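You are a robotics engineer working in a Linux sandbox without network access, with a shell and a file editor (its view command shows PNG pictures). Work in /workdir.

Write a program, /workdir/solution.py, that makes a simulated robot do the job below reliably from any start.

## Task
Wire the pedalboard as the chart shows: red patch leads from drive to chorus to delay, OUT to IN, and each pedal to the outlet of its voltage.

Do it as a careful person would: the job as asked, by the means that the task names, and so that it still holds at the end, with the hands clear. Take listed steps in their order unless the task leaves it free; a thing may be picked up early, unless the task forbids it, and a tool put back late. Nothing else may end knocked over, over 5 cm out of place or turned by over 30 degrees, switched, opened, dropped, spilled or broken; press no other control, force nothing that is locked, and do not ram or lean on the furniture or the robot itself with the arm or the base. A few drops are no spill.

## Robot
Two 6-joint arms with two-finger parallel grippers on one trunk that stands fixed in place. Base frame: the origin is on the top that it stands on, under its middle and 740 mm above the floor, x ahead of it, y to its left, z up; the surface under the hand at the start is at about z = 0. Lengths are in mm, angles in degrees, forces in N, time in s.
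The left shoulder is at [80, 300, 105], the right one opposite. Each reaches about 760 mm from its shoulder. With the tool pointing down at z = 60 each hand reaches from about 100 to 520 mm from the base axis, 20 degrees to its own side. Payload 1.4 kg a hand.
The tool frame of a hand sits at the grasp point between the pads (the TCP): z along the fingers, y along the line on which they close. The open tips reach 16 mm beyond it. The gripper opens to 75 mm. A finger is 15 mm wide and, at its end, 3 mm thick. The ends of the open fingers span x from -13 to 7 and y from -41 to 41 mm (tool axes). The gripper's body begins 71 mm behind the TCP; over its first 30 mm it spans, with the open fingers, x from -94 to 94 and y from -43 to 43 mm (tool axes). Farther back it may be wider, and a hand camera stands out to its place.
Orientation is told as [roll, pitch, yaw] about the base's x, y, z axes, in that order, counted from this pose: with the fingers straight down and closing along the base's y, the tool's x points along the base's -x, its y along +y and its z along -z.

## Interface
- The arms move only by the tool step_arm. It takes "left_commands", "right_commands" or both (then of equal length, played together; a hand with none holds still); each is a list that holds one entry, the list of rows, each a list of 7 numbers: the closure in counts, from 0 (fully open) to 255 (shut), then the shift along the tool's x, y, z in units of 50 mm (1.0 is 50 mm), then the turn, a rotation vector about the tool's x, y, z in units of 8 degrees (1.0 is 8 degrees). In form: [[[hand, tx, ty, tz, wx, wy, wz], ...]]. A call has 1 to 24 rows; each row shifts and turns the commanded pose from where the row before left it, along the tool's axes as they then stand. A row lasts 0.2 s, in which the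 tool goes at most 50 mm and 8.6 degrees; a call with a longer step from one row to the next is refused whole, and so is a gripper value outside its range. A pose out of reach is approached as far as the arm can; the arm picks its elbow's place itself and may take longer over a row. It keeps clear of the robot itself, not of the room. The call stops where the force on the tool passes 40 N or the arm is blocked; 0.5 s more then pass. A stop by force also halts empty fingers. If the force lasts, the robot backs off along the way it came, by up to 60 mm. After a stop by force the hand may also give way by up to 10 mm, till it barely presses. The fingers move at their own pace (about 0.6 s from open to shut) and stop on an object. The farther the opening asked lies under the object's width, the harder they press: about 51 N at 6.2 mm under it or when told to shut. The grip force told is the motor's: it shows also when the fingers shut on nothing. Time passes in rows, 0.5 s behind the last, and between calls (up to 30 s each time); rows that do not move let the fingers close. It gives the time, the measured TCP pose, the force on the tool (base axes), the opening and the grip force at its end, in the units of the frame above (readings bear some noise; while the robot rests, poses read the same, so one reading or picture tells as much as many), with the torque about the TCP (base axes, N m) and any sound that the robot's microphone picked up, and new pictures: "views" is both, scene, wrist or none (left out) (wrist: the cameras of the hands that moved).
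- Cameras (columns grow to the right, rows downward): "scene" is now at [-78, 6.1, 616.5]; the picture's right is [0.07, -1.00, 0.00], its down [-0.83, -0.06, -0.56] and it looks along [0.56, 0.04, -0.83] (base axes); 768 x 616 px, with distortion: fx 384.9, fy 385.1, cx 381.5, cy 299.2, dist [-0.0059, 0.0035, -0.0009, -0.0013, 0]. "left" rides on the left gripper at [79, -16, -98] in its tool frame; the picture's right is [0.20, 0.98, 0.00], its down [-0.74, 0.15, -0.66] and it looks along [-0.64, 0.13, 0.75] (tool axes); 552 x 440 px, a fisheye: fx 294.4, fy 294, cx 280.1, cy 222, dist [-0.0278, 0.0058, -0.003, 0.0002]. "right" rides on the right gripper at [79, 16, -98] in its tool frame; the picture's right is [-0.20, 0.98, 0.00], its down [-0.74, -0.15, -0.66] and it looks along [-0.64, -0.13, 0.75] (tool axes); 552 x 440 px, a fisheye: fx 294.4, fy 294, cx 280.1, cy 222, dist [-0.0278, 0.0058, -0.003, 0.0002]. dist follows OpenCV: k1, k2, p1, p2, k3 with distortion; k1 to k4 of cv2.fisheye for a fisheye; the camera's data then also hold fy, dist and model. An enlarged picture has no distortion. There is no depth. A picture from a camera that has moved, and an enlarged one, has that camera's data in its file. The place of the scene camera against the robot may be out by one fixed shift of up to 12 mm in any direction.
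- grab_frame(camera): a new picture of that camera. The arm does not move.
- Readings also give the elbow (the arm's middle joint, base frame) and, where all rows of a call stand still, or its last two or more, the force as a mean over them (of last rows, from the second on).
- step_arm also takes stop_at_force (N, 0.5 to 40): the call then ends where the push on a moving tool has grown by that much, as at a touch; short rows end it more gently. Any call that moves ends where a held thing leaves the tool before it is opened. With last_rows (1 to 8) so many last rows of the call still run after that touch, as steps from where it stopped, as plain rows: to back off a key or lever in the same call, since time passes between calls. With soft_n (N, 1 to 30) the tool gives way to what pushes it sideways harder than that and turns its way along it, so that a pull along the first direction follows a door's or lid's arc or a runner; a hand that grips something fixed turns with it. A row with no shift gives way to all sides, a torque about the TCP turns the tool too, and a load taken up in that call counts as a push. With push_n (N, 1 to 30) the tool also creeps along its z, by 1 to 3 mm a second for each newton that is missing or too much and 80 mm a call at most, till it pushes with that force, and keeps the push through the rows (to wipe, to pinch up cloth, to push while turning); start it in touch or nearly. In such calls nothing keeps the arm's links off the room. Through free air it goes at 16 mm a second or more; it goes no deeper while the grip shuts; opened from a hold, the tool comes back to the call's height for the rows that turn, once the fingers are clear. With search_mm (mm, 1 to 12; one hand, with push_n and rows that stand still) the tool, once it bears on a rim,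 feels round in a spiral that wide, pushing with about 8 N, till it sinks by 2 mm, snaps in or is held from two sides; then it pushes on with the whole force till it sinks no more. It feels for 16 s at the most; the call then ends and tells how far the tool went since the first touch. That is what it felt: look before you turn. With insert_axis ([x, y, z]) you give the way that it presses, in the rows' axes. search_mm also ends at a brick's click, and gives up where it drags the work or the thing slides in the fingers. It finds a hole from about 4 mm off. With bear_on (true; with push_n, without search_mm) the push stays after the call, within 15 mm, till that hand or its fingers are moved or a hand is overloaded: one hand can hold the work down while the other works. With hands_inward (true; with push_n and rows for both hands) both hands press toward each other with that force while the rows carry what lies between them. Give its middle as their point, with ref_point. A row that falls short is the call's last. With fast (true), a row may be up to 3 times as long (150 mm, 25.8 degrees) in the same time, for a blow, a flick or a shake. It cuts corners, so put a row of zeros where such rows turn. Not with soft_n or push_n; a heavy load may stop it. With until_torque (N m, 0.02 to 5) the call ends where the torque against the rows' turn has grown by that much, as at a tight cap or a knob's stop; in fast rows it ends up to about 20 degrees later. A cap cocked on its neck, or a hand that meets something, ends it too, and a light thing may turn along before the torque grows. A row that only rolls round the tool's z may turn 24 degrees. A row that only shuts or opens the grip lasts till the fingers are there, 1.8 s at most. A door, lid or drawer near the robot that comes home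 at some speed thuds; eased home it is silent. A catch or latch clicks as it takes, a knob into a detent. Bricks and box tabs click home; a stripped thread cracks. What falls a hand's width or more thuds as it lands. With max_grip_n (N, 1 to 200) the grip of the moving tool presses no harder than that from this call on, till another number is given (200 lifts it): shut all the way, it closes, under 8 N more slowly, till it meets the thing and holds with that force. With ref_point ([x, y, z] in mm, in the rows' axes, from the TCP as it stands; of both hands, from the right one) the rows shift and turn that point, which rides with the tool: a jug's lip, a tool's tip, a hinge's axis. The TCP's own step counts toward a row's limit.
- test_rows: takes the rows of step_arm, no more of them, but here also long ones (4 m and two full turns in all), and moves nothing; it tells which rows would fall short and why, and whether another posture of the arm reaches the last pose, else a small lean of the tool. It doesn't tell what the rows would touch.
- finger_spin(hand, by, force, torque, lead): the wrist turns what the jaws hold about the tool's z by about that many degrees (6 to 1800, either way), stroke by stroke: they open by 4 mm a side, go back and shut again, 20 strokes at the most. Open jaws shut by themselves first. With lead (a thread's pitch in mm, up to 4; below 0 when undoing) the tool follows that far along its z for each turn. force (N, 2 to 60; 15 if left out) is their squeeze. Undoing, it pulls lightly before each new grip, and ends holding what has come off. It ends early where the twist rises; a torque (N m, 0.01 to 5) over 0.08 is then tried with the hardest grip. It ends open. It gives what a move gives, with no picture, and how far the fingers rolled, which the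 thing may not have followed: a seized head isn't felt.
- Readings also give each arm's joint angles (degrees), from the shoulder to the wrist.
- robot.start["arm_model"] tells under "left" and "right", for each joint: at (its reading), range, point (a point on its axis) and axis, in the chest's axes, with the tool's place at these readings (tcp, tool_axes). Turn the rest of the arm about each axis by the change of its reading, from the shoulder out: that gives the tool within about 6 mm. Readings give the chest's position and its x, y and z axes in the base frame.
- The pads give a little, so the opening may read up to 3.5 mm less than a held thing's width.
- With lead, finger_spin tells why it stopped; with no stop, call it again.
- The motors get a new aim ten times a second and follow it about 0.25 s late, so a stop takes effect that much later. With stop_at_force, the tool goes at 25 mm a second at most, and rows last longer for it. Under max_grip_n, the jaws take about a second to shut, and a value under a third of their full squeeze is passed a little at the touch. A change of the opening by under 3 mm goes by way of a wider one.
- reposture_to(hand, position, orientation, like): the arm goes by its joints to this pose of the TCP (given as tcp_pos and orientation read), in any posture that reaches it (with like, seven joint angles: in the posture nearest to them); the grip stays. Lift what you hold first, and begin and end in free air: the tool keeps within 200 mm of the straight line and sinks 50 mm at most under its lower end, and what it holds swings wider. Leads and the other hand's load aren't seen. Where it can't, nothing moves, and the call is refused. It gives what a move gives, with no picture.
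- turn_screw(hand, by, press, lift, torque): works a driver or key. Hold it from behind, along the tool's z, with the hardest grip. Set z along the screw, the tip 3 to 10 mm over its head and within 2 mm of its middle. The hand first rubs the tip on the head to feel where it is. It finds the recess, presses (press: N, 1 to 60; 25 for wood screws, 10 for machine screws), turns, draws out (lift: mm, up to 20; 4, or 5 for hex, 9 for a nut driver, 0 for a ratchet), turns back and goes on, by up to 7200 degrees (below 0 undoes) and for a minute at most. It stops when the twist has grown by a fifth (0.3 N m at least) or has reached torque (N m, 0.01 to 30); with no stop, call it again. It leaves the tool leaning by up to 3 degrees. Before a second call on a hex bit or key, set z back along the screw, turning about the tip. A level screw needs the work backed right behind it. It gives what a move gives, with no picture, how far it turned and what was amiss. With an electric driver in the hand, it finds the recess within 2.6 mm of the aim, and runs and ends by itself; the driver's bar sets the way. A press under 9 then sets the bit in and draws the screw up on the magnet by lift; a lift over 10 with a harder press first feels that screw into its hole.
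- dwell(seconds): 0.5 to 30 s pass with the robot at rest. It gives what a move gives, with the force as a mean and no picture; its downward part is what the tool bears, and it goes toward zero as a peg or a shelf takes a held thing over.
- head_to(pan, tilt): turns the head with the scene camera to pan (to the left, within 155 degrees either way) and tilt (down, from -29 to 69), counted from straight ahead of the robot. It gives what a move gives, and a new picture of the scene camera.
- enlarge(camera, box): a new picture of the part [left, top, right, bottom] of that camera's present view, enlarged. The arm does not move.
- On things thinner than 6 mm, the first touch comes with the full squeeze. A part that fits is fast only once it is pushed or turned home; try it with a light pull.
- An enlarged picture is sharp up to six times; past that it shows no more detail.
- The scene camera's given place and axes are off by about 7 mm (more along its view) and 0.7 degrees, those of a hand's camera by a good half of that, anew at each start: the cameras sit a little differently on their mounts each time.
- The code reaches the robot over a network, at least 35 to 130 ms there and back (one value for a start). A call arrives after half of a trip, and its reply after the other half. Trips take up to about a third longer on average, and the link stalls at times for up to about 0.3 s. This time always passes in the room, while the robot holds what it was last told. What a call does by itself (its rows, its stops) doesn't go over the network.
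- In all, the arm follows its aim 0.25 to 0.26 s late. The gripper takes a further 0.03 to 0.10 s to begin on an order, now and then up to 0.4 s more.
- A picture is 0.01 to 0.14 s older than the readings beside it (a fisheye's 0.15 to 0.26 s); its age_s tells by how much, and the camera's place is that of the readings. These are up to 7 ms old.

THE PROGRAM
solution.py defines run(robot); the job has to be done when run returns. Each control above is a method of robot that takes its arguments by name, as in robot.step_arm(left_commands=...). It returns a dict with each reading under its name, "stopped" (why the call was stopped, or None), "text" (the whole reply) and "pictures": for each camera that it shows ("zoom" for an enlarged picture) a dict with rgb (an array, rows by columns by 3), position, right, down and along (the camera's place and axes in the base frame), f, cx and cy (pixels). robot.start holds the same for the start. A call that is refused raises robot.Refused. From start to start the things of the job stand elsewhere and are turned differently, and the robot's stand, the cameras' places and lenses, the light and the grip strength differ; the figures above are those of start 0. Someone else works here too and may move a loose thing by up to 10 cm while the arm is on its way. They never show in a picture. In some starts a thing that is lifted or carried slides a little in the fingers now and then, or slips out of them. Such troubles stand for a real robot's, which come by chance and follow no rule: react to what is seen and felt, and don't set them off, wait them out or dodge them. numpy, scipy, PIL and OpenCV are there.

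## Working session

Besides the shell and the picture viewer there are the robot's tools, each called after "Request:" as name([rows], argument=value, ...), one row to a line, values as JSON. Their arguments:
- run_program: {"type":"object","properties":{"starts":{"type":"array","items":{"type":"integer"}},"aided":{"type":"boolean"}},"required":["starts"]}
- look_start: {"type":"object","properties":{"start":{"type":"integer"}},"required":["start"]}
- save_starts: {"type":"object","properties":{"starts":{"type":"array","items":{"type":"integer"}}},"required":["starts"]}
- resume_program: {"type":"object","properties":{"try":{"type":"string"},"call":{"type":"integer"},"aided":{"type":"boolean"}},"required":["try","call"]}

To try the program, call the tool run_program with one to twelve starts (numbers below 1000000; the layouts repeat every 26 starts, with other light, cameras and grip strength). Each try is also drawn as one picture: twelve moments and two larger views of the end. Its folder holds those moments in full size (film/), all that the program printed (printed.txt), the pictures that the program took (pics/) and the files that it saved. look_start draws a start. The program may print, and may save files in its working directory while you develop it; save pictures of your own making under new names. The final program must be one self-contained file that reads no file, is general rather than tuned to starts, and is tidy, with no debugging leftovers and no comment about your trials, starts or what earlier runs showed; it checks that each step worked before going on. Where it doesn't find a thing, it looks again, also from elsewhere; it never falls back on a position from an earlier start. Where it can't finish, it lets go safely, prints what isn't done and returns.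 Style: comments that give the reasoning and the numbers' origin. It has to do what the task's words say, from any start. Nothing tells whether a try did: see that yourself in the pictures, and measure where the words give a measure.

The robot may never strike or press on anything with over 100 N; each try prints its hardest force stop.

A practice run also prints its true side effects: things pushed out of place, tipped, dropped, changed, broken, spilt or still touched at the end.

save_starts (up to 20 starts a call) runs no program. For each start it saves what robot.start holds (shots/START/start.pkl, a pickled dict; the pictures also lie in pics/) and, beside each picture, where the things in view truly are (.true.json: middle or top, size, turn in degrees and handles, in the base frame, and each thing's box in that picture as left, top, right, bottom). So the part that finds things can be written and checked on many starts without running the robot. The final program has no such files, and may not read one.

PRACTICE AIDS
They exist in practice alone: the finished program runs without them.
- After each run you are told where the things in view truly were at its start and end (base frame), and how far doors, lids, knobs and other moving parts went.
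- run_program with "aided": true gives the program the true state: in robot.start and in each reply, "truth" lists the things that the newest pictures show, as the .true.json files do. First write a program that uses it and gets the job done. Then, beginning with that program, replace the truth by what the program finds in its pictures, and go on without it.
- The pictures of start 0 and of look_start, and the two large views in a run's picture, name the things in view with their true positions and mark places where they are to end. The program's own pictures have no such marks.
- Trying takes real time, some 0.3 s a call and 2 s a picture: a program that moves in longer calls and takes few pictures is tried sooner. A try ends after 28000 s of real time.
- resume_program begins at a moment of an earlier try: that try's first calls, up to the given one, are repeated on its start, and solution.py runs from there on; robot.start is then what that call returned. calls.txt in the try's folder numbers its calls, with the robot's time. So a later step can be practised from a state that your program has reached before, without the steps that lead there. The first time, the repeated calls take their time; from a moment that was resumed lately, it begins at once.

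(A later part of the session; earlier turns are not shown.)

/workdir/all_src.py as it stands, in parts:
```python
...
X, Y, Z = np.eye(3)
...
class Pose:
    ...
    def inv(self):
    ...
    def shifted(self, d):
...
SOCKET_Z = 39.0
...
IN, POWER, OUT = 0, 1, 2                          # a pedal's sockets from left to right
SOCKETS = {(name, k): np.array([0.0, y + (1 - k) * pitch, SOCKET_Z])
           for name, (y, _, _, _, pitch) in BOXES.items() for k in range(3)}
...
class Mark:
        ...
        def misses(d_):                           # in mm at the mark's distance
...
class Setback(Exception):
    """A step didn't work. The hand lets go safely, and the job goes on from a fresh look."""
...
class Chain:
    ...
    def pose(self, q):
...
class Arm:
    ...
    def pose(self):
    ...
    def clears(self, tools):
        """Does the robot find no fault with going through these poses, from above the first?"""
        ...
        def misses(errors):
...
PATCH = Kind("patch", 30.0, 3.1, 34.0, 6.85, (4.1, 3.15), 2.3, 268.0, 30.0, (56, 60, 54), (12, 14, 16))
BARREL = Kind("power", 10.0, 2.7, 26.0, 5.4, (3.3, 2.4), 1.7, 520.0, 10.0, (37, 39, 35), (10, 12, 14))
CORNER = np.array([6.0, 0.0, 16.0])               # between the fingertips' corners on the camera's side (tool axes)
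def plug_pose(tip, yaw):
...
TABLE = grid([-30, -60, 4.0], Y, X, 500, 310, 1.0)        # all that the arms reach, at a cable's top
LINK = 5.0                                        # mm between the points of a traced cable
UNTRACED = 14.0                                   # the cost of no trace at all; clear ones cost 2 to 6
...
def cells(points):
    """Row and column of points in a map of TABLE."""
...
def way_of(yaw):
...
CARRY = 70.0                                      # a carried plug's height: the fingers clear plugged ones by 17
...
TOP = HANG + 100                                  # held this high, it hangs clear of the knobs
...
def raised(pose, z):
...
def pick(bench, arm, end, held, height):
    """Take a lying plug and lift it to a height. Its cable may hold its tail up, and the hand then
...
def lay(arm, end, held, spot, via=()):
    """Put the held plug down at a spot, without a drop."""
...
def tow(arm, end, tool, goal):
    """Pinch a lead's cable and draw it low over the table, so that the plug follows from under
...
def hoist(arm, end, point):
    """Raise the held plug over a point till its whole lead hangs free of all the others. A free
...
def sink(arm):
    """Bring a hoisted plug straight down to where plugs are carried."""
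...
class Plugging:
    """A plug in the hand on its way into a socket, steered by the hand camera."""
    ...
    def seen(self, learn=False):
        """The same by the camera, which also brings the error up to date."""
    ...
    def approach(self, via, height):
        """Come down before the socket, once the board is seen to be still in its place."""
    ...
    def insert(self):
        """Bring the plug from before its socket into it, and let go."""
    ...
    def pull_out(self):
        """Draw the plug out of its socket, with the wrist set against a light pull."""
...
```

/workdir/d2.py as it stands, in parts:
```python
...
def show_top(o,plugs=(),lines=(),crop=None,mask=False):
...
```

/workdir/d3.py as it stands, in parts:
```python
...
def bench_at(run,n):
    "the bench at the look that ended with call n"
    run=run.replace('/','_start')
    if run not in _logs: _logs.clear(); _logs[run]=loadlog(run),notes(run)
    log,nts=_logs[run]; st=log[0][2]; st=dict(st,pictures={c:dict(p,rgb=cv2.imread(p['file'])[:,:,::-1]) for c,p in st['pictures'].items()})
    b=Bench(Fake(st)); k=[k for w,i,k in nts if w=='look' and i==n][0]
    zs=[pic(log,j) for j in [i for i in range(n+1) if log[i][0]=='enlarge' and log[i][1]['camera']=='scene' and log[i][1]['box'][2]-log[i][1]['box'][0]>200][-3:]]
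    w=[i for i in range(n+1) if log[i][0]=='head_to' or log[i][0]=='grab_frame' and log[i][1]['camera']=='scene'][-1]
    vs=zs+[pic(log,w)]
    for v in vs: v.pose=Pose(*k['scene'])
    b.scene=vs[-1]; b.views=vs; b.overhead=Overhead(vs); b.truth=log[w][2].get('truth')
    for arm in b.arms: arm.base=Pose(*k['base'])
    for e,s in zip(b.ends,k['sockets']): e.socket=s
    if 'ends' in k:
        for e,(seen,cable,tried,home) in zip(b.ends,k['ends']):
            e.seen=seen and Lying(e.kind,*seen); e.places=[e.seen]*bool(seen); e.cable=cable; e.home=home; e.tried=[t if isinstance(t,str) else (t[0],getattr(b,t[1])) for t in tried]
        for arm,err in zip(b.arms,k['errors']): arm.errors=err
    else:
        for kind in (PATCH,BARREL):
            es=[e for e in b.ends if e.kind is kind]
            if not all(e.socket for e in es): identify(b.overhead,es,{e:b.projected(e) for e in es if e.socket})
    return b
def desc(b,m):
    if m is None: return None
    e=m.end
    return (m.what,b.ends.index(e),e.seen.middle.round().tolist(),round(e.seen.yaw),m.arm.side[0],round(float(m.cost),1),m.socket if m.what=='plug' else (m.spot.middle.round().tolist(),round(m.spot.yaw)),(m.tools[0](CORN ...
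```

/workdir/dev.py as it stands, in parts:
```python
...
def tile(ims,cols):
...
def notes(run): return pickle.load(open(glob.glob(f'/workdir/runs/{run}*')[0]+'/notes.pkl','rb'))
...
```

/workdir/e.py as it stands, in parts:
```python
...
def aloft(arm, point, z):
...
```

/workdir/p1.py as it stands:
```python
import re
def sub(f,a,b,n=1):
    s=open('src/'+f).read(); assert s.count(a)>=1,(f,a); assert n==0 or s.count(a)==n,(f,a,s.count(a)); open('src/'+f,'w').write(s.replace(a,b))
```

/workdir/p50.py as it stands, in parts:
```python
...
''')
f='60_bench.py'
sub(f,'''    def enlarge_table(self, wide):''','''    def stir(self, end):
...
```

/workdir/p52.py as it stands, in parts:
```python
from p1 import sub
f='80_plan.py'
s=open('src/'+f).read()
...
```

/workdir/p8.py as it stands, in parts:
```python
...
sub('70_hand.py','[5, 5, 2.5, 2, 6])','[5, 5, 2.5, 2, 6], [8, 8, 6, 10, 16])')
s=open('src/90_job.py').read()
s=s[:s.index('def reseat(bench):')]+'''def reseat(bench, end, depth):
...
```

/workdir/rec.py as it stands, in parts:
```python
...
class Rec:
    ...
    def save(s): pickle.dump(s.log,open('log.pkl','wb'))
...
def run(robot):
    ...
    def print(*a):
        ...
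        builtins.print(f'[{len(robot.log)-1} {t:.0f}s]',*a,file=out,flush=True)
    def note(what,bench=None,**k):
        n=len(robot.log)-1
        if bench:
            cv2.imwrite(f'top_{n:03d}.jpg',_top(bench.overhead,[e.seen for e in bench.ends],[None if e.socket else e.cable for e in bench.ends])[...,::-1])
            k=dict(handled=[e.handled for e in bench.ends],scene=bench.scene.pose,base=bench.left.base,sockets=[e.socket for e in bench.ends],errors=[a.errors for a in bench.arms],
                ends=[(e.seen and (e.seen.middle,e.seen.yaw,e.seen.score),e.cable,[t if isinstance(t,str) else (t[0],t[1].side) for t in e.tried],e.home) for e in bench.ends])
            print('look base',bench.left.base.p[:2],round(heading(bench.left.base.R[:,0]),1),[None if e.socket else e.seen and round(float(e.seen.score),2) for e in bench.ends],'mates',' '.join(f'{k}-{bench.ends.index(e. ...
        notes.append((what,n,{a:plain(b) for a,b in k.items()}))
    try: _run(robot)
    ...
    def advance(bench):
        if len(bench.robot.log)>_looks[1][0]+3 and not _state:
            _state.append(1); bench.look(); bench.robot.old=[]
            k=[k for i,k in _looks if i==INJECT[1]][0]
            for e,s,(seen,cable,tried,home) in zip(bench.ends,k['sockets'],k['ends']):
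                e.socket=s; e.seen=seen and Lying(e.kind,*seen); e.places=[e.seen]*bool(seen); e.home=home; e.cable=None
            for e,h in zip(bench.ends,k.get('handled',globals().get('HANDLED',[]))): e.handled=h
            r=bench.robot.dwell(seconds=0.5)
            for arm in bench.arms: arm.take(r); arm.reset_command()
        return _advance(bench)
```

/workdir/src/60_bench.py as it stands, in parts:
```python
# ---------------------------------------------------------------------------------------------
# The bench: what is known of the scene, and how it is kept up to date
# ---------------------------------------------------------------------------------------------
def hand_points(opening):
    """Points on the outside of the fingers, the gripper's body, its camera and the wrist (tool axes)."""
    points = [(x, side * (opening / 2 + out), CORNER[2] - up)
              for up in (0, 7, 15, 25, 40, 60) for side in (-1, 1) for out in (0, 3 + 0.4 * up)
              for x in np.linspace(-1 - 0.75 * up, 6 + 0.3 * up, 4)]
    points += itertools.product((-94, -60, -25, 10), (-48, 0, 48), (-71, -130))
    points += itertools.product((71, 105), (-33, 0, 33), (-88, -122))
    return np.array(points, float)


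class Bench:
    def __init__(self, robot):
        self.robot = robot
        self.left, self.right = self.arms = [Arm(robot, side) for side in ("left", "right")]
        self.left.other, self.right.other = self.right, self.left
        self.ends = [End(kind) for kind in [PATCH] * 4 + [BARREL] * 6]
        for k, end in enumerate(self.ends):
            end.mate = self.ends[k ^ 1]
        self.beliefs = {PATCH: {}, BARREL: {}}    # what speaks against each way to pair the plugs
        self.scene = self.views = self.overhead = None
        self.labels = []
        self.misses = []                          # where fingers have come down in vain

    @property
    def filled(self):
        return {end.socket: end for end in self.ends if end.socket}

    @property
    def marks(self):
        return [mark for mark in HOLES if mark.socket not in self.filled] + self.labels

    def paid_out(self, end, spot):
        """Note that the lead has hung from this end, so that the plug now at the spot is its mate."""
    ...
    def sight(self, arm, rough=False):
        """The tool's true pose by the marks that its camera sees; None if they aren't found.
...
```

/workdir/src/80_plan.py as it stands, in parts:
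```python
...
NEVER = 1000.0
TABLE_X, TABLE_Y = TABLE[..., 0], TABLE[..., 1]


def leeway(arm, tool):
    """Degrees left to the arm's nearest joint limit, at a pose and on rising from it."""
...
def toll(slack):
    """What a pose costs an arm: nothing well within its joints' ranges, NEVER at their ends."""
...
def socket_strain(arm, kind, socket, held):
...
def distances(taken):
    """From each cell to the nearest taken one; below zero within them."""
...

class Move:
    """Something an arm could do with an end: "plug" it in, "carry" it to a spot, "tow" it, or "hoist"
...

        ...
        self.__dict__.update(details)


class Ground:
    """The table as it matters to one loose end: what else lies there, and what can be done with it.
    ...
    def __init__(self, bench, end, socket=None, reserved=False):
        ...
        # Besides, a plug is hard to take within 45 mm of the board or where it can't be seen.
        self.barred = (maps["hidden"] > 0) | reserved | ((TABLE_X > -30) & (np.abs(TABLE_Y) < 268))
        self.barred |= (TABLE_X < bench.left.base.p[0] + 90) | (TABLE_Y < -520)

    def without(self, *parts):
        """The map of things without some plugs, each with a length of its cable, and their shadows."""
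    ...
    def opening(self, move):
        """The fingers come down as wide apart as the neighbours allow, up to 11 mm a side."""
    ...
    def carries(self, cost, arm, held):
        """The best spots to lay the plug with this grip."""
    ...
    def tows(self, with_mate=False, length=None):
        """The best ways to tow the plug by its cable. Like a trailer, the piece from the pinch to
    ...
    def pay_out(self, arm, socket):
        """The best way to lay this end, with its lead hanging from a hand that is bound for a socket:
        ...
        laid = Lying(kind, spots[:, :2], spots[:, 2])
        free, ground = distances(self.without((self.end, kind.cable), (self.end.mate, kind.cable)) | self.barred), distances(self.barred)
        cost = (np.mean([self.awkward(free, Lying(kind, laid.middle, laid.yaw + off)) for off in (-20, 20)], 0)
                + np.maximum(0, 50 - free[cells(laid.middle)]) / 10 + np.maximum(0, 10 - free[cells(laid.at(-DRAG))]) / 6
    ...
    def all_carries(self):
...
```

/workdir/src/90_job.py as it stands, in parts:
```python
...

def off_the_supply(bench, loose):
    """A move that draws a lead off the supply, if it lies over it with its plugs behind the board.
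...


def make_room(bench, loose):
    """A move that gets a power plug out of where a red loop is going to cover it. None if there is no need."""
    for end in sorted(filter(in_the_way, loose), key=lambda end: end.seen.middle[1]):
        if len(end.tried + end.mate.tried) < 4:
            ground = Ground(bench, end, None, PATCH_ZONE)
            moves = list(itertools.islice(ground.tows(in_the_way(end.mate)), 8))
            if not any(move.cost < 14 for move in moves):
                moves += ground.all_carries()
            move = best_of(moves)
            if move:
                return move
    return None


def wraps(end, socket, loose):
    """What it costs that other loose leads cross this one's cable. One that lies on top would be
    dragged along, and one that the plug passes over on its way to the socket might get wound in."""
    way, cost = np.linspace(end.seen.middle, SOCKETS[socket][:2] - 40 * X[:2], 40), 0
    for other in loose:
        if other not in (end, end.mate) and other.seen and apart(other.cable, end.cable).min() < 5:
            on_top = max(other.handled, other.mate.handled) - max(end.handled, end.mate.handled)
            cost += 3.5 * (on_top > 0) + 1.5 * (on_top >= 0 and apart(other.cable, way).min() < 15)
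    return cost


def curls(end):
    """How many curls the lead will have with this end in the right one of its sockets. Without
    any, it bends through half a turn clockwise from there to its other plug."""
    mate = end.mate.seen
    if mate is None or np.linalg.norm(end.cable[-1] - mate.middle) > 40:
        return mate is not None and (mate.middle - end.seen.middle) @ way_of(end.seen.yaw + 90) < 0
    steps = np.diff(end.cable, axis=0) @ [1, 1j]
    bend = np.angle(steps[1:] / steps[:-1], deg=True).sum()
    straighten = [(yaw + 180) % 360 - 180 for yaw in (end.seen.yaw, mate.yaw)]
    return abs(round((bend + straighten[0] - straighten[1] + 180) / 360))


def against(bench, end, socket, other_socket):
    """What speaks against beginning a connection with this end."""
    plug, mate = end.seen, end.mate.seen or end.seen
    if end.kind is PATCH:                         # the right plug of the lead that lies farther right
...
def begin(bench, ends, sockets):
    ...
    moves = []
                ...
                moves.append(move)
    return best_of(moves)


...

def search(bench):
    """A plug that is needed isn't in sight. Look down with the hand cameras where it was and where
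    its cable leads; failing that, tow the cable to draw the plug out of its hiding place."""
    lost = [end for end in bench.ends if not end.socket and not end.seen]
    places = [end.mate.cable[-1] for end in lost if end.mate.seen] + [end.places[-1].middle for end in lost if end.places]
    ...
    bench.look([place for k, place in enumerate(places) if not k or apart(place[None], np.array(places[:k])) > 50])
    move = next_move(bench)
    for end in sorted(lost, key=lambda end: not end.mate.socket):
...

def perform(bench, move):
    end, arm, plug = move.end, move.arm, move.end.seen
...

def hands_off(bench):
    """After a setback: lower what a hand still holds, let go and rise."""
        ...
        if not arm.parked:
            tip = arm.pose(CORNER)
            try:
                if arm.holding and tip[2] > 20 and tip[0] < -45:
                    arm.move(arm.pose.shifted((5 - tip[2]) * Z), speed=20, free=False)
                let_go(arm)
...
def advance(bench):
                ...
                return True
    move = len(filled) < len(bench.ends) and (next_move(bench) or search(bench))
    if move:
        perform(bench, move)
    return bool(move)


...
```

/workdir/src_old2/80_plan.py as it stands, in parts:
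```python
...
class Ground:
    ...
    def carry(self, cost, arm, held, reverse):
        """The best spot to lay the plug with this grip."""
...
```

View /workdir/v/a.png

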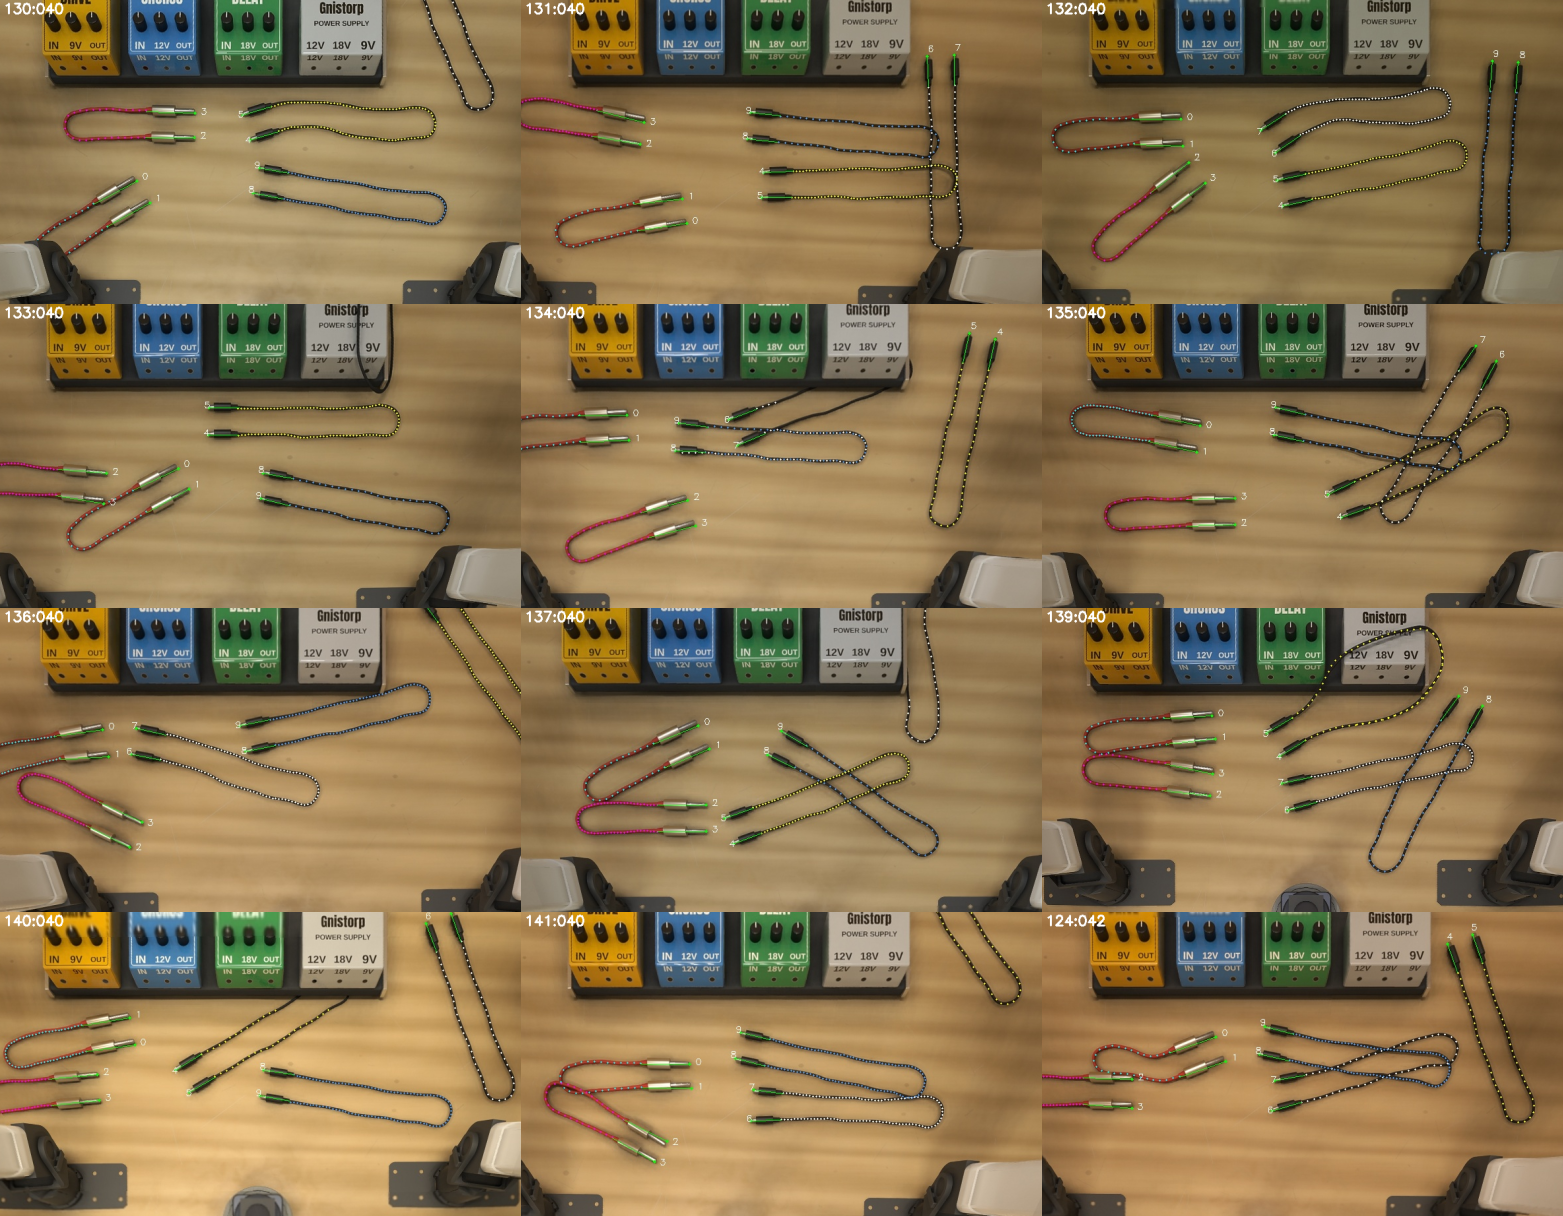

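```bash
cd /workdir && cat > p60.py <<'EOF'
from p1 import sub
s=open('src/90_job.py').read()
head='''# ---------------------------------------------------------------------------------------------
# The job
# ---------------------------------------------------------------------------------------------
# The chart: patch leads from OUT to IN; the supply's outlets are 12 V, 18 V and 9 V from the left,
# and drive, chorus and delay take 9 V, 12 V and 18 V. The red leads come first, as the power
# leads will lie across them. Of these the longest run leads, so that no fixed cable takes up its
# slack. Each connection begins at its right socket, which leaves the other plug free on the left.
CHART = [(PATCH, ("delay", IN), ("chorus", OUT)), (PATCH, ("chorus", IN), ("drive", OUT)),
         (BARREL, ("supply", 2), ("drive", POWER)), (BARREL, ("supply", 0), ("chorus", POWER)),
         (BARREL, ("supply", 1), ("delay", POWER))]
DRIVE, CHORUS, DELAY = CHART[2:]


def lies_in(zone, end):
    return end.kind is BARREL and end.seen is not None and zone[cells(end.seen.middle + 8 * Y[:2])]


def caught(bench, end):
    """Does the board hold this lead? So it may if the cable runs under it, and more of it than a
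    tucked-in bend is out of sight."""
    shown = [e.cable for e in (end, end.mate) if e.seen and end.traced == UNTRACED]
    at_board = [distances(bench.overhead.board)[cells(line[-1])] < 25 for line in shown]
    return end.caught or (len(shown) == 2 and all(at_board) and sum(map(len, shown)) * LINK < end.kind.cable - 140)


def best_of(moves):
    """The cheapest move that keeps the arm clear of the robot itself."""
    return next((move for move in sorted(moves, key=lambda move: move.cost) if move.arm.clears(move.tools)), None)


'''
a=s.index('def off_the_supply'); b=s.index('def make_room'); off=s[a:b]
mid='''def make_room(bench, loose):
    """A move that gets a power plug out of where a red loop is going to cover it. None if there is no need."""
    for end in sorted((end for end in loose if lies_in(PATCH_ZONE, end)), key=lambda end: end.seen.middle[1]):
        if len(end.tried + end.mate.tried) < 5:
            ground = Ground(bench, end, None, PATCH_ZONE)
            moves = list(itertools.islice(ground.tows(lies_in(PATCH_ZONE, end.mate)), 8))
            if not any(move.cost < 14 for move in moves):
                moves += ground.all_carries()
            move = best_of(moves)
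            if move:
                return move
    return None


def against(bench, end):
    """What speaks against beginning a connection with this end."""
    plug, mate = end.seen, end.mate.seen or end.seen
    if end.kind is PATCH:                         # the right plug of the lead that lies farther right
        left = (mate.middle - plug.middle) @ way_of(plug.yaw + 90) < 0
        return 8 * left + (plug.middle + mate.middle) @ [0.02, 0.05] + 4 * (end.mate.seen is None)
    # A cable that can be traced all along is in no knot. One across the board must go before plugs are in its way.
    return 0.5 * end.traced - 10 * (distances(bench.overhead.board)[cells(end.cable)].min() < -30)


def begin(bench, ends, link, reserved=None):
    """The best move towards beginning a connection with one of these ends. A free power lead is
    hoisted on the way. reserved: where its other plug must not wait."""
    moves = []
    for doubt, end in sorted(((against(bench, end), end) for end in ends), key=lambda choice: choice[0]):
        if not any(move.cost < doubt for move in moves):
            mates = None
            if end.kind is BARREL and not end.caught:
                mates = Ground(bench, end.mate, *((link[2], PATCH_ZONE) if reserved is None else (None, reserved)))
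            for move in Ground(bench, end, link[1], PATCH_ZONE * (end.kind is BARREL)).moves(mates):
                move.cost += doubt
                moves.append(move)
    return best_of(moves)


def finish(bench, link):
    """The best move towards the second socket of a connection. If a power lead's second plug is out
    of sight, in doubt or hard to get at, the lead is better drawn out by its first, and laid anew."""
    first, socket = next((bench.filled[a], b) for a, b in (link[1:], link[:0:-1]) if a in bench.filled)
    end = first.mate
    ground = Ground(bench, end, socket, PATCH_ZONE * (end.kind is BARREL))
    move = best_of(ground.moves()) if end.seen else None
    if end.kind is BARREL and not end.caught and first.tried.count("redo") < 2 and not (move and move.cost < 16):
        arm = Ground(bench, first, first.socket).takers[-1]
        cost, spot, path = ground.pay_out(arm, first.socket)
        if cost < NEVER:
            return Move(0, "redo", first, arm, [], held=ground.grip, socket=first.socket, spot=spot, path=path)
    return move


def clear_front(bench):
    """A move that gets a power lead out of the red leads' way; None if there is no need. It is put
    into the supply, and its other plug waits where the arms can hand it over, or else on the right.
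    A caught lead goes to the delay at once, as that run is the shortest and passes no red loop."""
    loose = [end for end in bench.ends if not end.socket]
    spare = [end for end in loose if lies_in(FRONT, end) and not end.mate.socket]
    for end in spare:
        end.caught = end.mate.caught = caught(bench, end)
    free, links = [end for end in spare if not end.caught], [link for link in CHART[2:] if bench.plugs_in(link) == 0]
    move = off_the_supply(bench, loose)
    if not move and bench.plugs_in(DELAY) == 1 and any(end.caught for end in loose):
        move = finish(bench, DELAY)
    if not move and free:
        alone = all(end in (spare[0], spare[0].mate) for end in spare)
        link = CHORUS if CHORUS in links and not alone else links[0]
        move = begin(bench, free, link, None if link is DRIVE else FRONT)
    if not move and spare and DELAY in links:
        move = begin(bench, spare, DELAY, FRONT)
    return move or make_room(bench, loose)


def next_move(bench, link):
    """The best move towards a connection; None if there is none to be seen."""
    if bench.plugs_in(link):
        return finish(bench, link)
    spare = [end for end in bench.ends if end.kind is link[0] and end.seen and not (end.socket or end.mate.socket)]
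    return (link[0] is PATCH and clear_front(bench)) or begin(bench, spare, link)


'''
a=s.index('def search'); b=s.index('def perform'); search=s[a:b].replace('def search(bench):','def search(bench, link):').replace('move = next_move(bench)','move = next_move(bench, link)').replace("lost = [end for end in bench.ends if not end.socket and not end.seen]","lost = [end for end in bench.ends if end.kind is link[0] and not end.socket and not end.seen]")
perf='''def detour(move):
    """The poses that a plug passes on its way from the table, and the height at which it travels."""
    end, plug = move.end, move.end.seen
    if move.what == "plug" and end.kind is PATCH and not end.mate.socket:
        # The stiff red lead moves as a U. Drawn in low from the left, its other plug lags on that side.
        ways = (plug_pose([x, SOCKETS[move.socket][1] + aside, 30], 0)
                for aside in (100, 70, 40) for x in (min(plug.middle[0] + 30, -90), -90, -65, -45))
        return [way for way in ways if move.arm.slack(way @ move.held.inv()) > 12][:1], SOCKET_Z + 10
    # A plug from beside the board goes round the corner rather than drag its cable over the boxes.
    return [plug_pose([-50, plug.middle[1], CARRY], plug.yaw)] * int(plug.middle[0] > -20 and move.path is None), CARRY


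def perform(bench, move):
    end, arm, plug, held = move.end, move.arm, move.end.seen, move.held
    end.tried.append(move.what)
    print("STEP", move.what, bench.ends.index(end), end.seen.middle, round(end.seen.yaw), arm.side, "cost", round(move.cost, 1),
          move.socket, move.spot and (move.spot.middle.round().tolist(), round(move.spot.yaw)),
          (move.tools[0](CORNER)[:2].round().tolist(), move.tools[-1](CORNER)[:2].round().tolist()) if move.what == "tow" else
          ("pitch", round(np.degrees(np.arcsin(move.held.R[2, 0]))), "rev" * bool(move.held.R[0, 0] > 0)))
    note("move", what=move.what, path=move.path, spot=move.spot and (move.spot.middle, move.spot.yaw))
    via, height = detour(move)
    bench.misses.append(move.tools[0](CORNER)[:2] if move.tools else plug.middle)
    if move.what == "redo":
        Plugging(bench, arm, end, move.socket, held).pull_out()
    else:
        arm.opening = move.opening or Ground(bench, end).opening(move)
        if move.what == "tow":
            tow(arm, end, move.tools[0], move.tools[-1])
            end.places.append(move.spot)
            bench.misses.pop()
            return
        held = pick(bench, arm, end, move.held, 25 if height < CARRY else CARRY - end.kind.radius)
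    try:
        if move.what == "carry":
            lay(arm, end, move.held, move.spot, via)
        else:
            if socket_strain(arm, end.kind, move.socket, held) == NEVER:
                raise Setback(f"the {end.kind.name} plug sits too askew in the {arm.side} hand")
            if move.path is not None:
                hoist(arm, end, hoisting_place(bench, arm))
                bench.paid_out(end, move.spot)
                pay_out(arm, end, move.path)
            plugging = Plugging(bench, arm, end, move.socket, held)
            plugging.approach(via, height)
            plugging.insert()
    except Setback as setback:
        print("   first", setback)
        if arm.holding and arm.gap > 3 and not end.socket:        # lay it where it is easy to take again
            sink(arm)
            end.seen = plug
            spot = next((carry.spot for carry in Ground(bench, end, move.socket).carries(0, arm, move.held)), plug)
            back = (arm.pose @ move.held).shifted(-20 * X)
            lay(arm, end, move.held, spot, [back, raised(back, CARRY)])
        raise
    bench.misses.pop()


'''
rest=s[s.index('def hands_off'):]
rest=rest.replace('''            tip = arm.pose(CORNER)
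            try:
                if arm.holding and tip[2] > 20 and tip[0] < -45:
''','''            try:
                if arm.holding:
                    sink(arm)
                tip = arm.pose(CORNER)
                if arm.holding and tip[2] > 20 and distances(bench.overhead.board)[cells(tip)] > 30:
''').replace('''    move = len(filled) < len(bench.ends) and (next_move(bench) or search(bench))
    if move:
        perform(bench, move)
    return bool(move)
''','''    for link in CHART:
        move = bench.plugs_in(link) < 2 and (next_move(bench, link) or search(bench, link))
        if move:
            perform(bench, move)
            return True
    return False
''')
open('src/90_job.py','w').write(head+off+mid+search+perf+rest)
sub('60_bench.py','''    @property
    def marks(self):''','''    def plugs_in(self, link):
        """How many of a connection's two sockets are filled."""
        return sum(socket in self.filled for socket in link[1:])

    @property
    def marks(self):''')
sub('80_plan.py','''TABLE_X, TABLE_Y = TABLE[..., 0], TABLE[..., 1]
''','''TABLE_X, TABLE_Y = TABLE[..., 0], TABLE[..., 1]
PATCH_ZONE = (TABLE_Y > -40) & (TABLE_X < 0)      # where the red leads are handled, and end as loops
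FRONT = (TABLE_Y > -200) & (TABLE_X < 0)          # that, and where both arms reach to hand a plug over
''')
sub('80_plan.py','''class Move:''','''def hoisting_place(bench, arm):
    """The nearest place to the hand that is well off the board, and where the arm reaches all the way up."""
    places = TABLE[::15, ::15, :2][distances(bench.overhead.board)[::15, ::15] > 60]
    slack = np.min([arm.slack(aloft(arm, places, z)) for z in np.linspace(130, TOP, 6)], 0)
    return places[np.argmin(np.linalg.norm(places - arm.pose(CORNER)[:2], axis=1) + 25 * toll(slack - 4))]


class Move:''')
sub('80_plan.py','''        self.barred = (maps["hidden"] > 0) | reserved | ((TABLE_X > -30) & (np.abs(TABLE_Y) < 268))
        self.barred |= (TABLE_X < bench.left.base.p[0] + 90) | (TABLE_Y < -520)
''','''        self.off_table = (maps["hidden"] > 0) | ((TABLE_X > -30) & (np.abs(TABLE_Y) < 268))
        self.off_table |= (TABLE_X < bench.left.base.p[0] + 90) | (TABLE_Y < -520)
        self.barred = self.off_table | reserved
''')
sub('80_plan.py','''        free, ground = distances(self.without((self.end, kind.cable), (self.end.mate, kind.cable)) | self.barred), distances(self.barred)
''','''        free = distances(self.without((self.end, kind.cable), (self.end.mate, kind.cable)) | self.barred)
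        ground = distances(self.off_table | PATCH_ZONE)
''')
r=open('rec.py').read()
r=r.replace("handled=[e.handled for e in bench.ends],","caught=[e.caught for e in bench.ends],traced=[e.traced for e in bench.ends],mates=[bench.ends.index(e.mate) for e in bench.ends],sure=[e.sureness for e in bench.ends],")
r=r.replace("            for e,h in zip(bench.ends,k.get('handled',globals().get('HANDLED',[]))): e.handled=h\n","            for e,h,m in zip(bench.ends,k['caught'],k['mates']): e.caught=h; e.mate=bench.ends[m]\n            for kd in (PATCH,BARREL): bench.beliefs[kd].clear(); bench.beliefs[kd][frozenset(frozenset((e,e.mate)) for e in bench.ends if e.kind is kd)]=0\n")
r=r.replace("def note(what,bench=None,**k):","def note(what_,bench=None,**k):").replace("notes.append((what,","notes.append((what_,")
open('rec.py','w').write(r)
d=open('d3.py').read()
d=d.replace('''    if 'ends' in k:
''','''    if 'mates' in k:
        for e,m,c,t,s in zip(b.ends,k['mates'],k['caught'],k['traced'],k['sure']): e.mate=b.ends[m]; e.caught=c; e.traced=t; e.sureness=s
''').replace("for e in es if e.socket})","for e in es if e.socket},b.beliefs[kind])")
d=d.replace("        for arm,err in zip(b.arms,k['errors']): arm.errors=err\n","").replace("    return b\n","    for arm,err in zip(b.arms,k.get('errors',[])): arm.errors=err\n    return b\n")
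d=d.replace("m.socket if m.what=='plug' else (m.spot.middle.round().tolist(),round(m.spot.yaw))","m.socket,m.spot and (m.spot.middle.round().tolist(),round(m.spot.yaw))")
open('d3.py','w').write(d)
EOF
PYTHONPATH=. python p60.py; echo "STEPS=50" > e.py; sh mk.sh
cat > t51.py <<'EOF'
from d3 import *
import time
ims=[]
for r in sys.argv[1:]:
    run=r.replace('/','_start'); n=[i for w,i,k in notes(run) if w=='look'][2]
    b=bench_at(r,n); t=time.time()
    m=next_move(b,CHART[0])
    bd=distances(b.overhead.board)
    print(r,'L%d'%(int(r.split('/')[1])%26),[e.seen and (round(e.traced),len(e.cable)*5,round(bd[cells(e.cable[-1])]),round(bd[cells(e.cable)].min()))+('C',)*int(e.caught) for e in b.ends[4:]],desc(b,m),round(time.time()-t,1),flush=True)
    im=show_top(b.overhead,[m.end.seen,m.spot] if m.spot else [m.end.seen],[m.path] if m.path is not None else [])
    im=im[130:610,200:1000].copy(); cv2.putText(im,'L%d'%(int(r.split('/')[1])%26),(5,20),0,.7,(255,255,255),2); ims.append(cv2.resize(im,None,fx=.5,fy=.5,interpolation=cv2.INTER_AREA))
save(tile(ims,4),os.environ.get('OUT','a'))
EOF
(OUT=a python t51.py 021/130 021/131 021/132 021/133 023/134 023/135 023/136 023/137 019/112 023/139 023/140 023/141 020/116 > v/o1.txt 2>&1 &  OUT=b python t51.py 020/117 020/118 020/119 020/120 020/121 020/122 020/123 021/124 021/125 021/126 021/127 021/128 021/129 019/108 > v/o2.txt 2>&1; wait); cat v/o1.txt v/o2.txt
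```

```text
021/130 L0 [(3, 520, 14, 9), (3, 520, 50, 9), (3, 520, 148, 110), (3, 520, 110, 110), (2, 525, 80, 37), (2, 525, 38, 37)] ('hoist', 6, [-128.0, -84.0], 81, 'r', 1.4, ('supply', 0), ([50.0, -460.0], 20), '') 3.3
021/131 L1 [(5, 525, 62, 25), (5, 525, 25, 25), (2, 530, 146, 104), (2, 530, 108, 104), (3, 515, 29, 29), (3, 515, 66, 29)] ('hoist', 6, [-130.0, -60.0], 93, 'r', 1.2, ('supply', 0), ([20.0, -415.0], 20), '') 0.9
021/132 L2 [(3, 520, 112, 74), (3, 520, 148, 74), (5, 520, 25, -9), (5, 520, 55, -9), (5, 525, 88, 88), (5, 525, 127, 88)] ('hoist', 4, [-177.0, -56.0], 103, 'r', 1.4, ('supply', 0), ([20.0, -460.0], 20), '') 0.8
021/133 L3 [(14, 60, 1, 1), (14, 40, 8, 8), (3, 515, 151, 113), (3, 515, 113, 113), (3, 520, 11, 6), (3, 520, 51, 6)] ('tow', 5, [227.0, -247.0], -22, 'r', 0.0, None, ([117.0, -307.0], 25), ([26.0, -192.0], [-40.0, -383.0])) 0.0
023/134 L4 [(3, 525, 73, 65), (3, 525, 110, 65), (14, 40, 2, 2), (14, 470, 74, 42), (3, 515, 38, 37), (3, 515, 74, 37)] ('hoist', 8, [-93.0, 74.0], 87, 'r', 1.4, ('supply', 0), ([50.0, -445.0], 20), '') 0.8
023/135 L5 [(3, 535, 155, 65), (3, 535, 117, 65), (3, 525, 38, 18), (3, 525, 73, 18), (3, 515, 20, 20), (3, 515, 58, 20)] ('hoist', 8, [-73.0, -44.0], 78, 'r', 1.3, ('supply', 0), ([20.0, -460.0], 20), '') 1.5
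023/136 L6 [(3, 520, 43, 43), (3, 520, 79, 43), (3, 520, 102, 71), (3, 520, 71, 71), (7, 520, 22, -14), (7, 520, 58, -14)] ('hoist', 4, [-96.0, 110.0], 78, 'r', 2.5, ('supply', 0), ([-40.0, -370.0], 20), '') 1.5
023/137 L7 [(2, 520, 149, 71), (2, 520, 186, 71), (14, 340, 1, 1), (14, 15, 4, 4), (3, 525, 91, 59), (3, 525, 59, 59)] ('hoist', 5, [-181.0, -0.0], 109, 'r', 1.2, ('supply', 0), ([35.0, -445.0], 20), '') 1.4
019/112 L8 [(2, 520, 141, 55), (2, 520, 172, 55), (3, 535, 87, 66), (3, 535, 124, 66), (4, 515, 22, 22), (4, 515, 62, 22)] None 0.0
Traceback (most recent call last):
  File "/workdir/t51.py", line 10, in <module>
    im=show_top(b.overhead,[m.end.seen,m.spot] if m.spot else [m.end.seen],[m.path] if m.path is not None else [])
                                                  ^^^^^^
AttributeError: 'NoneType' object has no attribute 'spot'
020/117 L13 [(4, 520, 165, 91), (4, 520, 229, 91), (3, 525, 63, 25), (3, 525, 25, 25), (3, 515, 96, 40), (3, 515, 40, 40)] ('hoist', 8, [-58.0, -125.0], 87, 'r', 1.3, ('supply', 0), ([50.0, -460.0], 20), '') 1.6
020/118 L14 [(14, 495, 157, 100), (14, 230, 271, 137), None, None, (3, 520, 159, 120), (3, 520, 120, 120)] ('hoist', 8, [-139.0, -101.0], 80, 'r', 1.3, ('supply', 2), ([-130.0, -130.0], -60), '') 0.7
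020/119 L15 [(3, 520, 117, 107), (3, 520, 154, 107), None, None, (3, 525, 75, 34), (3, 525, 34, 34)] ('hoist', 4, [-186.0, -19.0], 111, 'r', 1.5, ('supply', 2), ([-205.0, -130.0], -60), '') 0.6
020/120 L16 [(3, 520, 104, 93), (3, 520, 136, 93), (3, 530, 37, 23), (3, 530, 71, 23), (14, 300, 1, 1), (14, 495, 91, 58)] ('hoist', 4, [-161.0, -93.0], 99, 'r', 1.3, ('supply', 0), ([20.0, -445.0], 0), '') 0.8
020/121 L17 [(3, 535, 42, 30), (3, 535, 81, 30), (3, 520, 45, 45), (6, 525, 142, -5), (3, 520, 87, 45), (6, 525, -5, -5)] ('hoist', 6, [-99.0, 30.0], 72, 'r', 1.4, ('supply', 2), ([-85.0, -115.0], -40), '') 0.8
020/122 L18 [(6, 535, 45, -13), (6, 535, 82, -13), (2, 520, 96, 69), (2, 520, 153, 69), (2, 525, 87, 53), (2, 525, 53, 53)] ('plug', 2, [-95.0, 99.0], 54, 'l', 0.0, ('chorus', 2), None, '') 0.0
020/123 L19 [(6, 535, 70, -16), (6, 535, 99, -16), (2, 520, 96, 32), (2, 520, 53, 32), (5, 560, 30, 30), (5, 560, 93, 30)] ('hoist', 6, [-78.0, -152.0], 107, 'r', 1.2, ('supply', 0), ([50.0, -460.0], 0), '') 1.2
021/124 L20 [(2, 525, 70, 34), (2, 525, 34, 34), (3, 515, 96, 41), (3, 515, 136, 41), (3, 520, 36, 36), (3, 520, 74, 36)] ('hoist', 8, [-90.0, -22.0], 76, 'r', 1.3, ('supply', 0), ([20.0, -445.0], 0), '') 0.7
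021/125 L21 [(3, 520, 131, 131), (3, 520, 168, 131), (2, 520, 94, 94), (2, 520, 126, 94), (3, 520, 21, 21), (3, 520, 60, 21)] ('hoist', 4, [-189.0, 31.0], 78, 'r', 1.5, ('supply', 0), ([20.0, -325.0], 40), '') 0.9
021/126 L22 [(3, 530, 30, 10), (3, 530, 60, 10), (2, 520, 168, 56), (2, 520, 133, 56), (14, 220, 1, 1, 'C'), (14, 100, 1, 1, 'C')] ('hoist', 6, [-163.0, 18.0], 110, 'r', 1.2, ('supply', 0), ([5.0, -445.0], 20), '') 1.5
021/127 L23 [(3, 525, 65, 28), (3, 525, 28, 28), (5, 520, 24, -7), (5, 520, 59, -7), (3, 515, 106, 106), (3, 515, 145, 106)] ('hoist', 8, [-163.0, -73.0], 76, 'r', 1.5, ('supply', 0), ([50.0, -460.0], 20), '') 1.5
021/128 L24 [(14, 470, 9, -25), (14, 480, 7, -23), (3, 525, 20, 20), (3, 525, 57, 20), (2, 525, 71, 71), (2, 525, 107, 71)] ('hoist', 8, [-116.0, -39.0], 58, 'r', 1.2, ('supply', 0), ([5.0, -415.0], 40), '') 2.0
021/129 L25 [(7, 495, 87, 50), (7, 495, 50, 50), (3, 520, 38, 38), (3, 520, 78, 38), (3, 515, 14, 14), (3, 515, 53, 14)] ('hoist', 6, [-101.0, 120.0], 100, 'r', 1.4, ('supply', 0), ([-10.0, -460.0], 0), '') 0.9
019/108 L4 [(14, 455, 70, 50), (14, 420, 29, 29), (3, 520, 36, 36), (3, 520, 74, 36), (3, 525, 73, 65), (3, 525, 110, 65)] ('hoist', 6, [-92.0, 75.0], 84, 'r', 1.5, ('supply', 0), ([20.0, -460.0], 20), '') 0.9
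```

```bash
cd /workdir && sed -i "s/if w=='look'\]\[2\]/if w=='look'][2*(r[:3]>'020')]/" t51.py && python t51.py 019/108 023/134 021/126 020/120 023/140 021/128 023/139 023/137 019/112 020/121 020/122 023/141
```

```text
019/108 L4 [(3, 525, 73, 65), (3, 525, 111, 65), (3, 520, 35, 35), (3, 520, 74, 35), (14, 40, 2, 2), (14, 470, 74, 42)] ('hoist', 6, [-92.0, 75.0], 84, 'r', 1.5, ('supply', 0), ([20.0, -460.0], 20), '') 0.9
023/134 L4 [(3, 525, 73, 65), (3, 525, 110, 65), (14, 40, 2, 2), (14, 470, 74, 42), (3, 515, 38, 37), (3, 515, 74, 37)] ('hoist', 8, [-93.0, 74.0], 87, 'r', 1.4, ('supply', 0), ([50.0, -445.0], 20), '') 0.8
021/126 L22 [(3, 530, 30, 10), (3, 530, 60, 10), (2, 520, 168, 56), (2, 520, 133, 56), (14, 220, 1, 1, 'C'), (14, 100, 1, 1, 'C')] ('hoist', 6, [-163.0, 18.0], 110, 'r', 1.2, ('supply', 0), ([5.0, -445.0], 20), '') 1.4
020/120 L16 [(2, 520, 108, 74), (2, 520, 145, 74), (14, 230, 1, 1, 'C'), (14, 80, 1, 1, 'C'), (3, 530, 38, 20), (3, 530, 71, 20)] ('hoist', 4, [-174.0, 29.0], 103, 'r', 1.2, ('supply', 0), ([5.0, -460.0], 0), '') 1.0
023/140 L10 [(3, 525, 103, 67), (3, 525, 67, 67), (14, 140, 1, 1, 'C'), (14, 205, 2, 2, 'C'), (3, 520, 136, 96), (3, 520, 96, 96)] ('hoist', 8, [-113.0, -92.0], 80, 'r', 1.5, ('supply', 0), ([95.0, -445.0], 20), '') 1.6
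021/128 L24 [(3, 525, 20, 20), (3, 525, 57, 20), (14, 470, 9, -25), (14, 480, 7, -23), (2, 525, 71, 71), (2, 525, 107, 71)] ('hoist', 8, [-116.0, -39.0], 58, 'r', 1.2, ('supply', 0), ([5.0, -415.0], 40), '') 2.0
023/139 L9 [(3, 520, 104, 69), (3, 520, 140, 69), (14, 305, 2, -11), (14, 495, 29, -87), (2, 525, 32, 32), (2, 525, 77, 32)] ('hoist', 5, [-131.0, -56.0], 102, 'r', 1.4, ('supply', 0), ([80.0, -460.0], 20), '') 2.5
023/137 L7 [(2, 520, 149, 71), (2, 520, 186, 71), (14, 340, 1, 1), (14, 15, 4, 4), (3, 525, 91, 59), (3, 525, 59, 59)] ('hoist', 5, [-181.0, -0.0], 109, 'r', 1.2, ('supply', 0), ([35.0, -445.0], 20), '') 1.5
019/112 L8 [(4, 535, 87, 66), (4, 535, 125, 66), (2, 520, 171, 55), (2, 520, 141, 55), (4, 515, 23, 23), (4, 515, 62, 23)] ('hoist', 6, [-174.0, -97.0], 116, 'r', 1.4, ('supply', 0), ([65.0, -460.0], 20), '') 1.8
020/121 L17 [(3, 520, 108, 15), (3, 520, 150, 15), (3, 535, 42, 30), (3, 535, 79, 30), (3, 525, 46, 46), (3, 525, 85, 46)] ('hoist', 5, [-140.0, -20.0], 116, 'r', 1.4, ('supply', 0), ([95.0, -445.0], 20), '') 1.4
020/122 L18 [(6, 530, 45, -11), (6, 530, 80, -11), (3, 520, 145, 39), (3, 520, 179, 39), (3, 520, 91, 56), (3, 520, 56, 56)] ('hoist', 6, [-214.0, -11.0], 120, 'r', 1.3, ('supply', 0), ([35.0, -415.0], 40), '') 1.5
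023/141 L11 [(3, 525, 58, 13), (3, 525, 24, 13), (3, 520, 122, 122), (3, 520, 160, 122), (3, 520, 44, 44), (3, 520, 82, 44)] ('hoist', 8, [-97.0, -16.0], 76, 'r', 1.5, ('supply', 0), ([-40.0, -460.0], 0), '') 1.0
```

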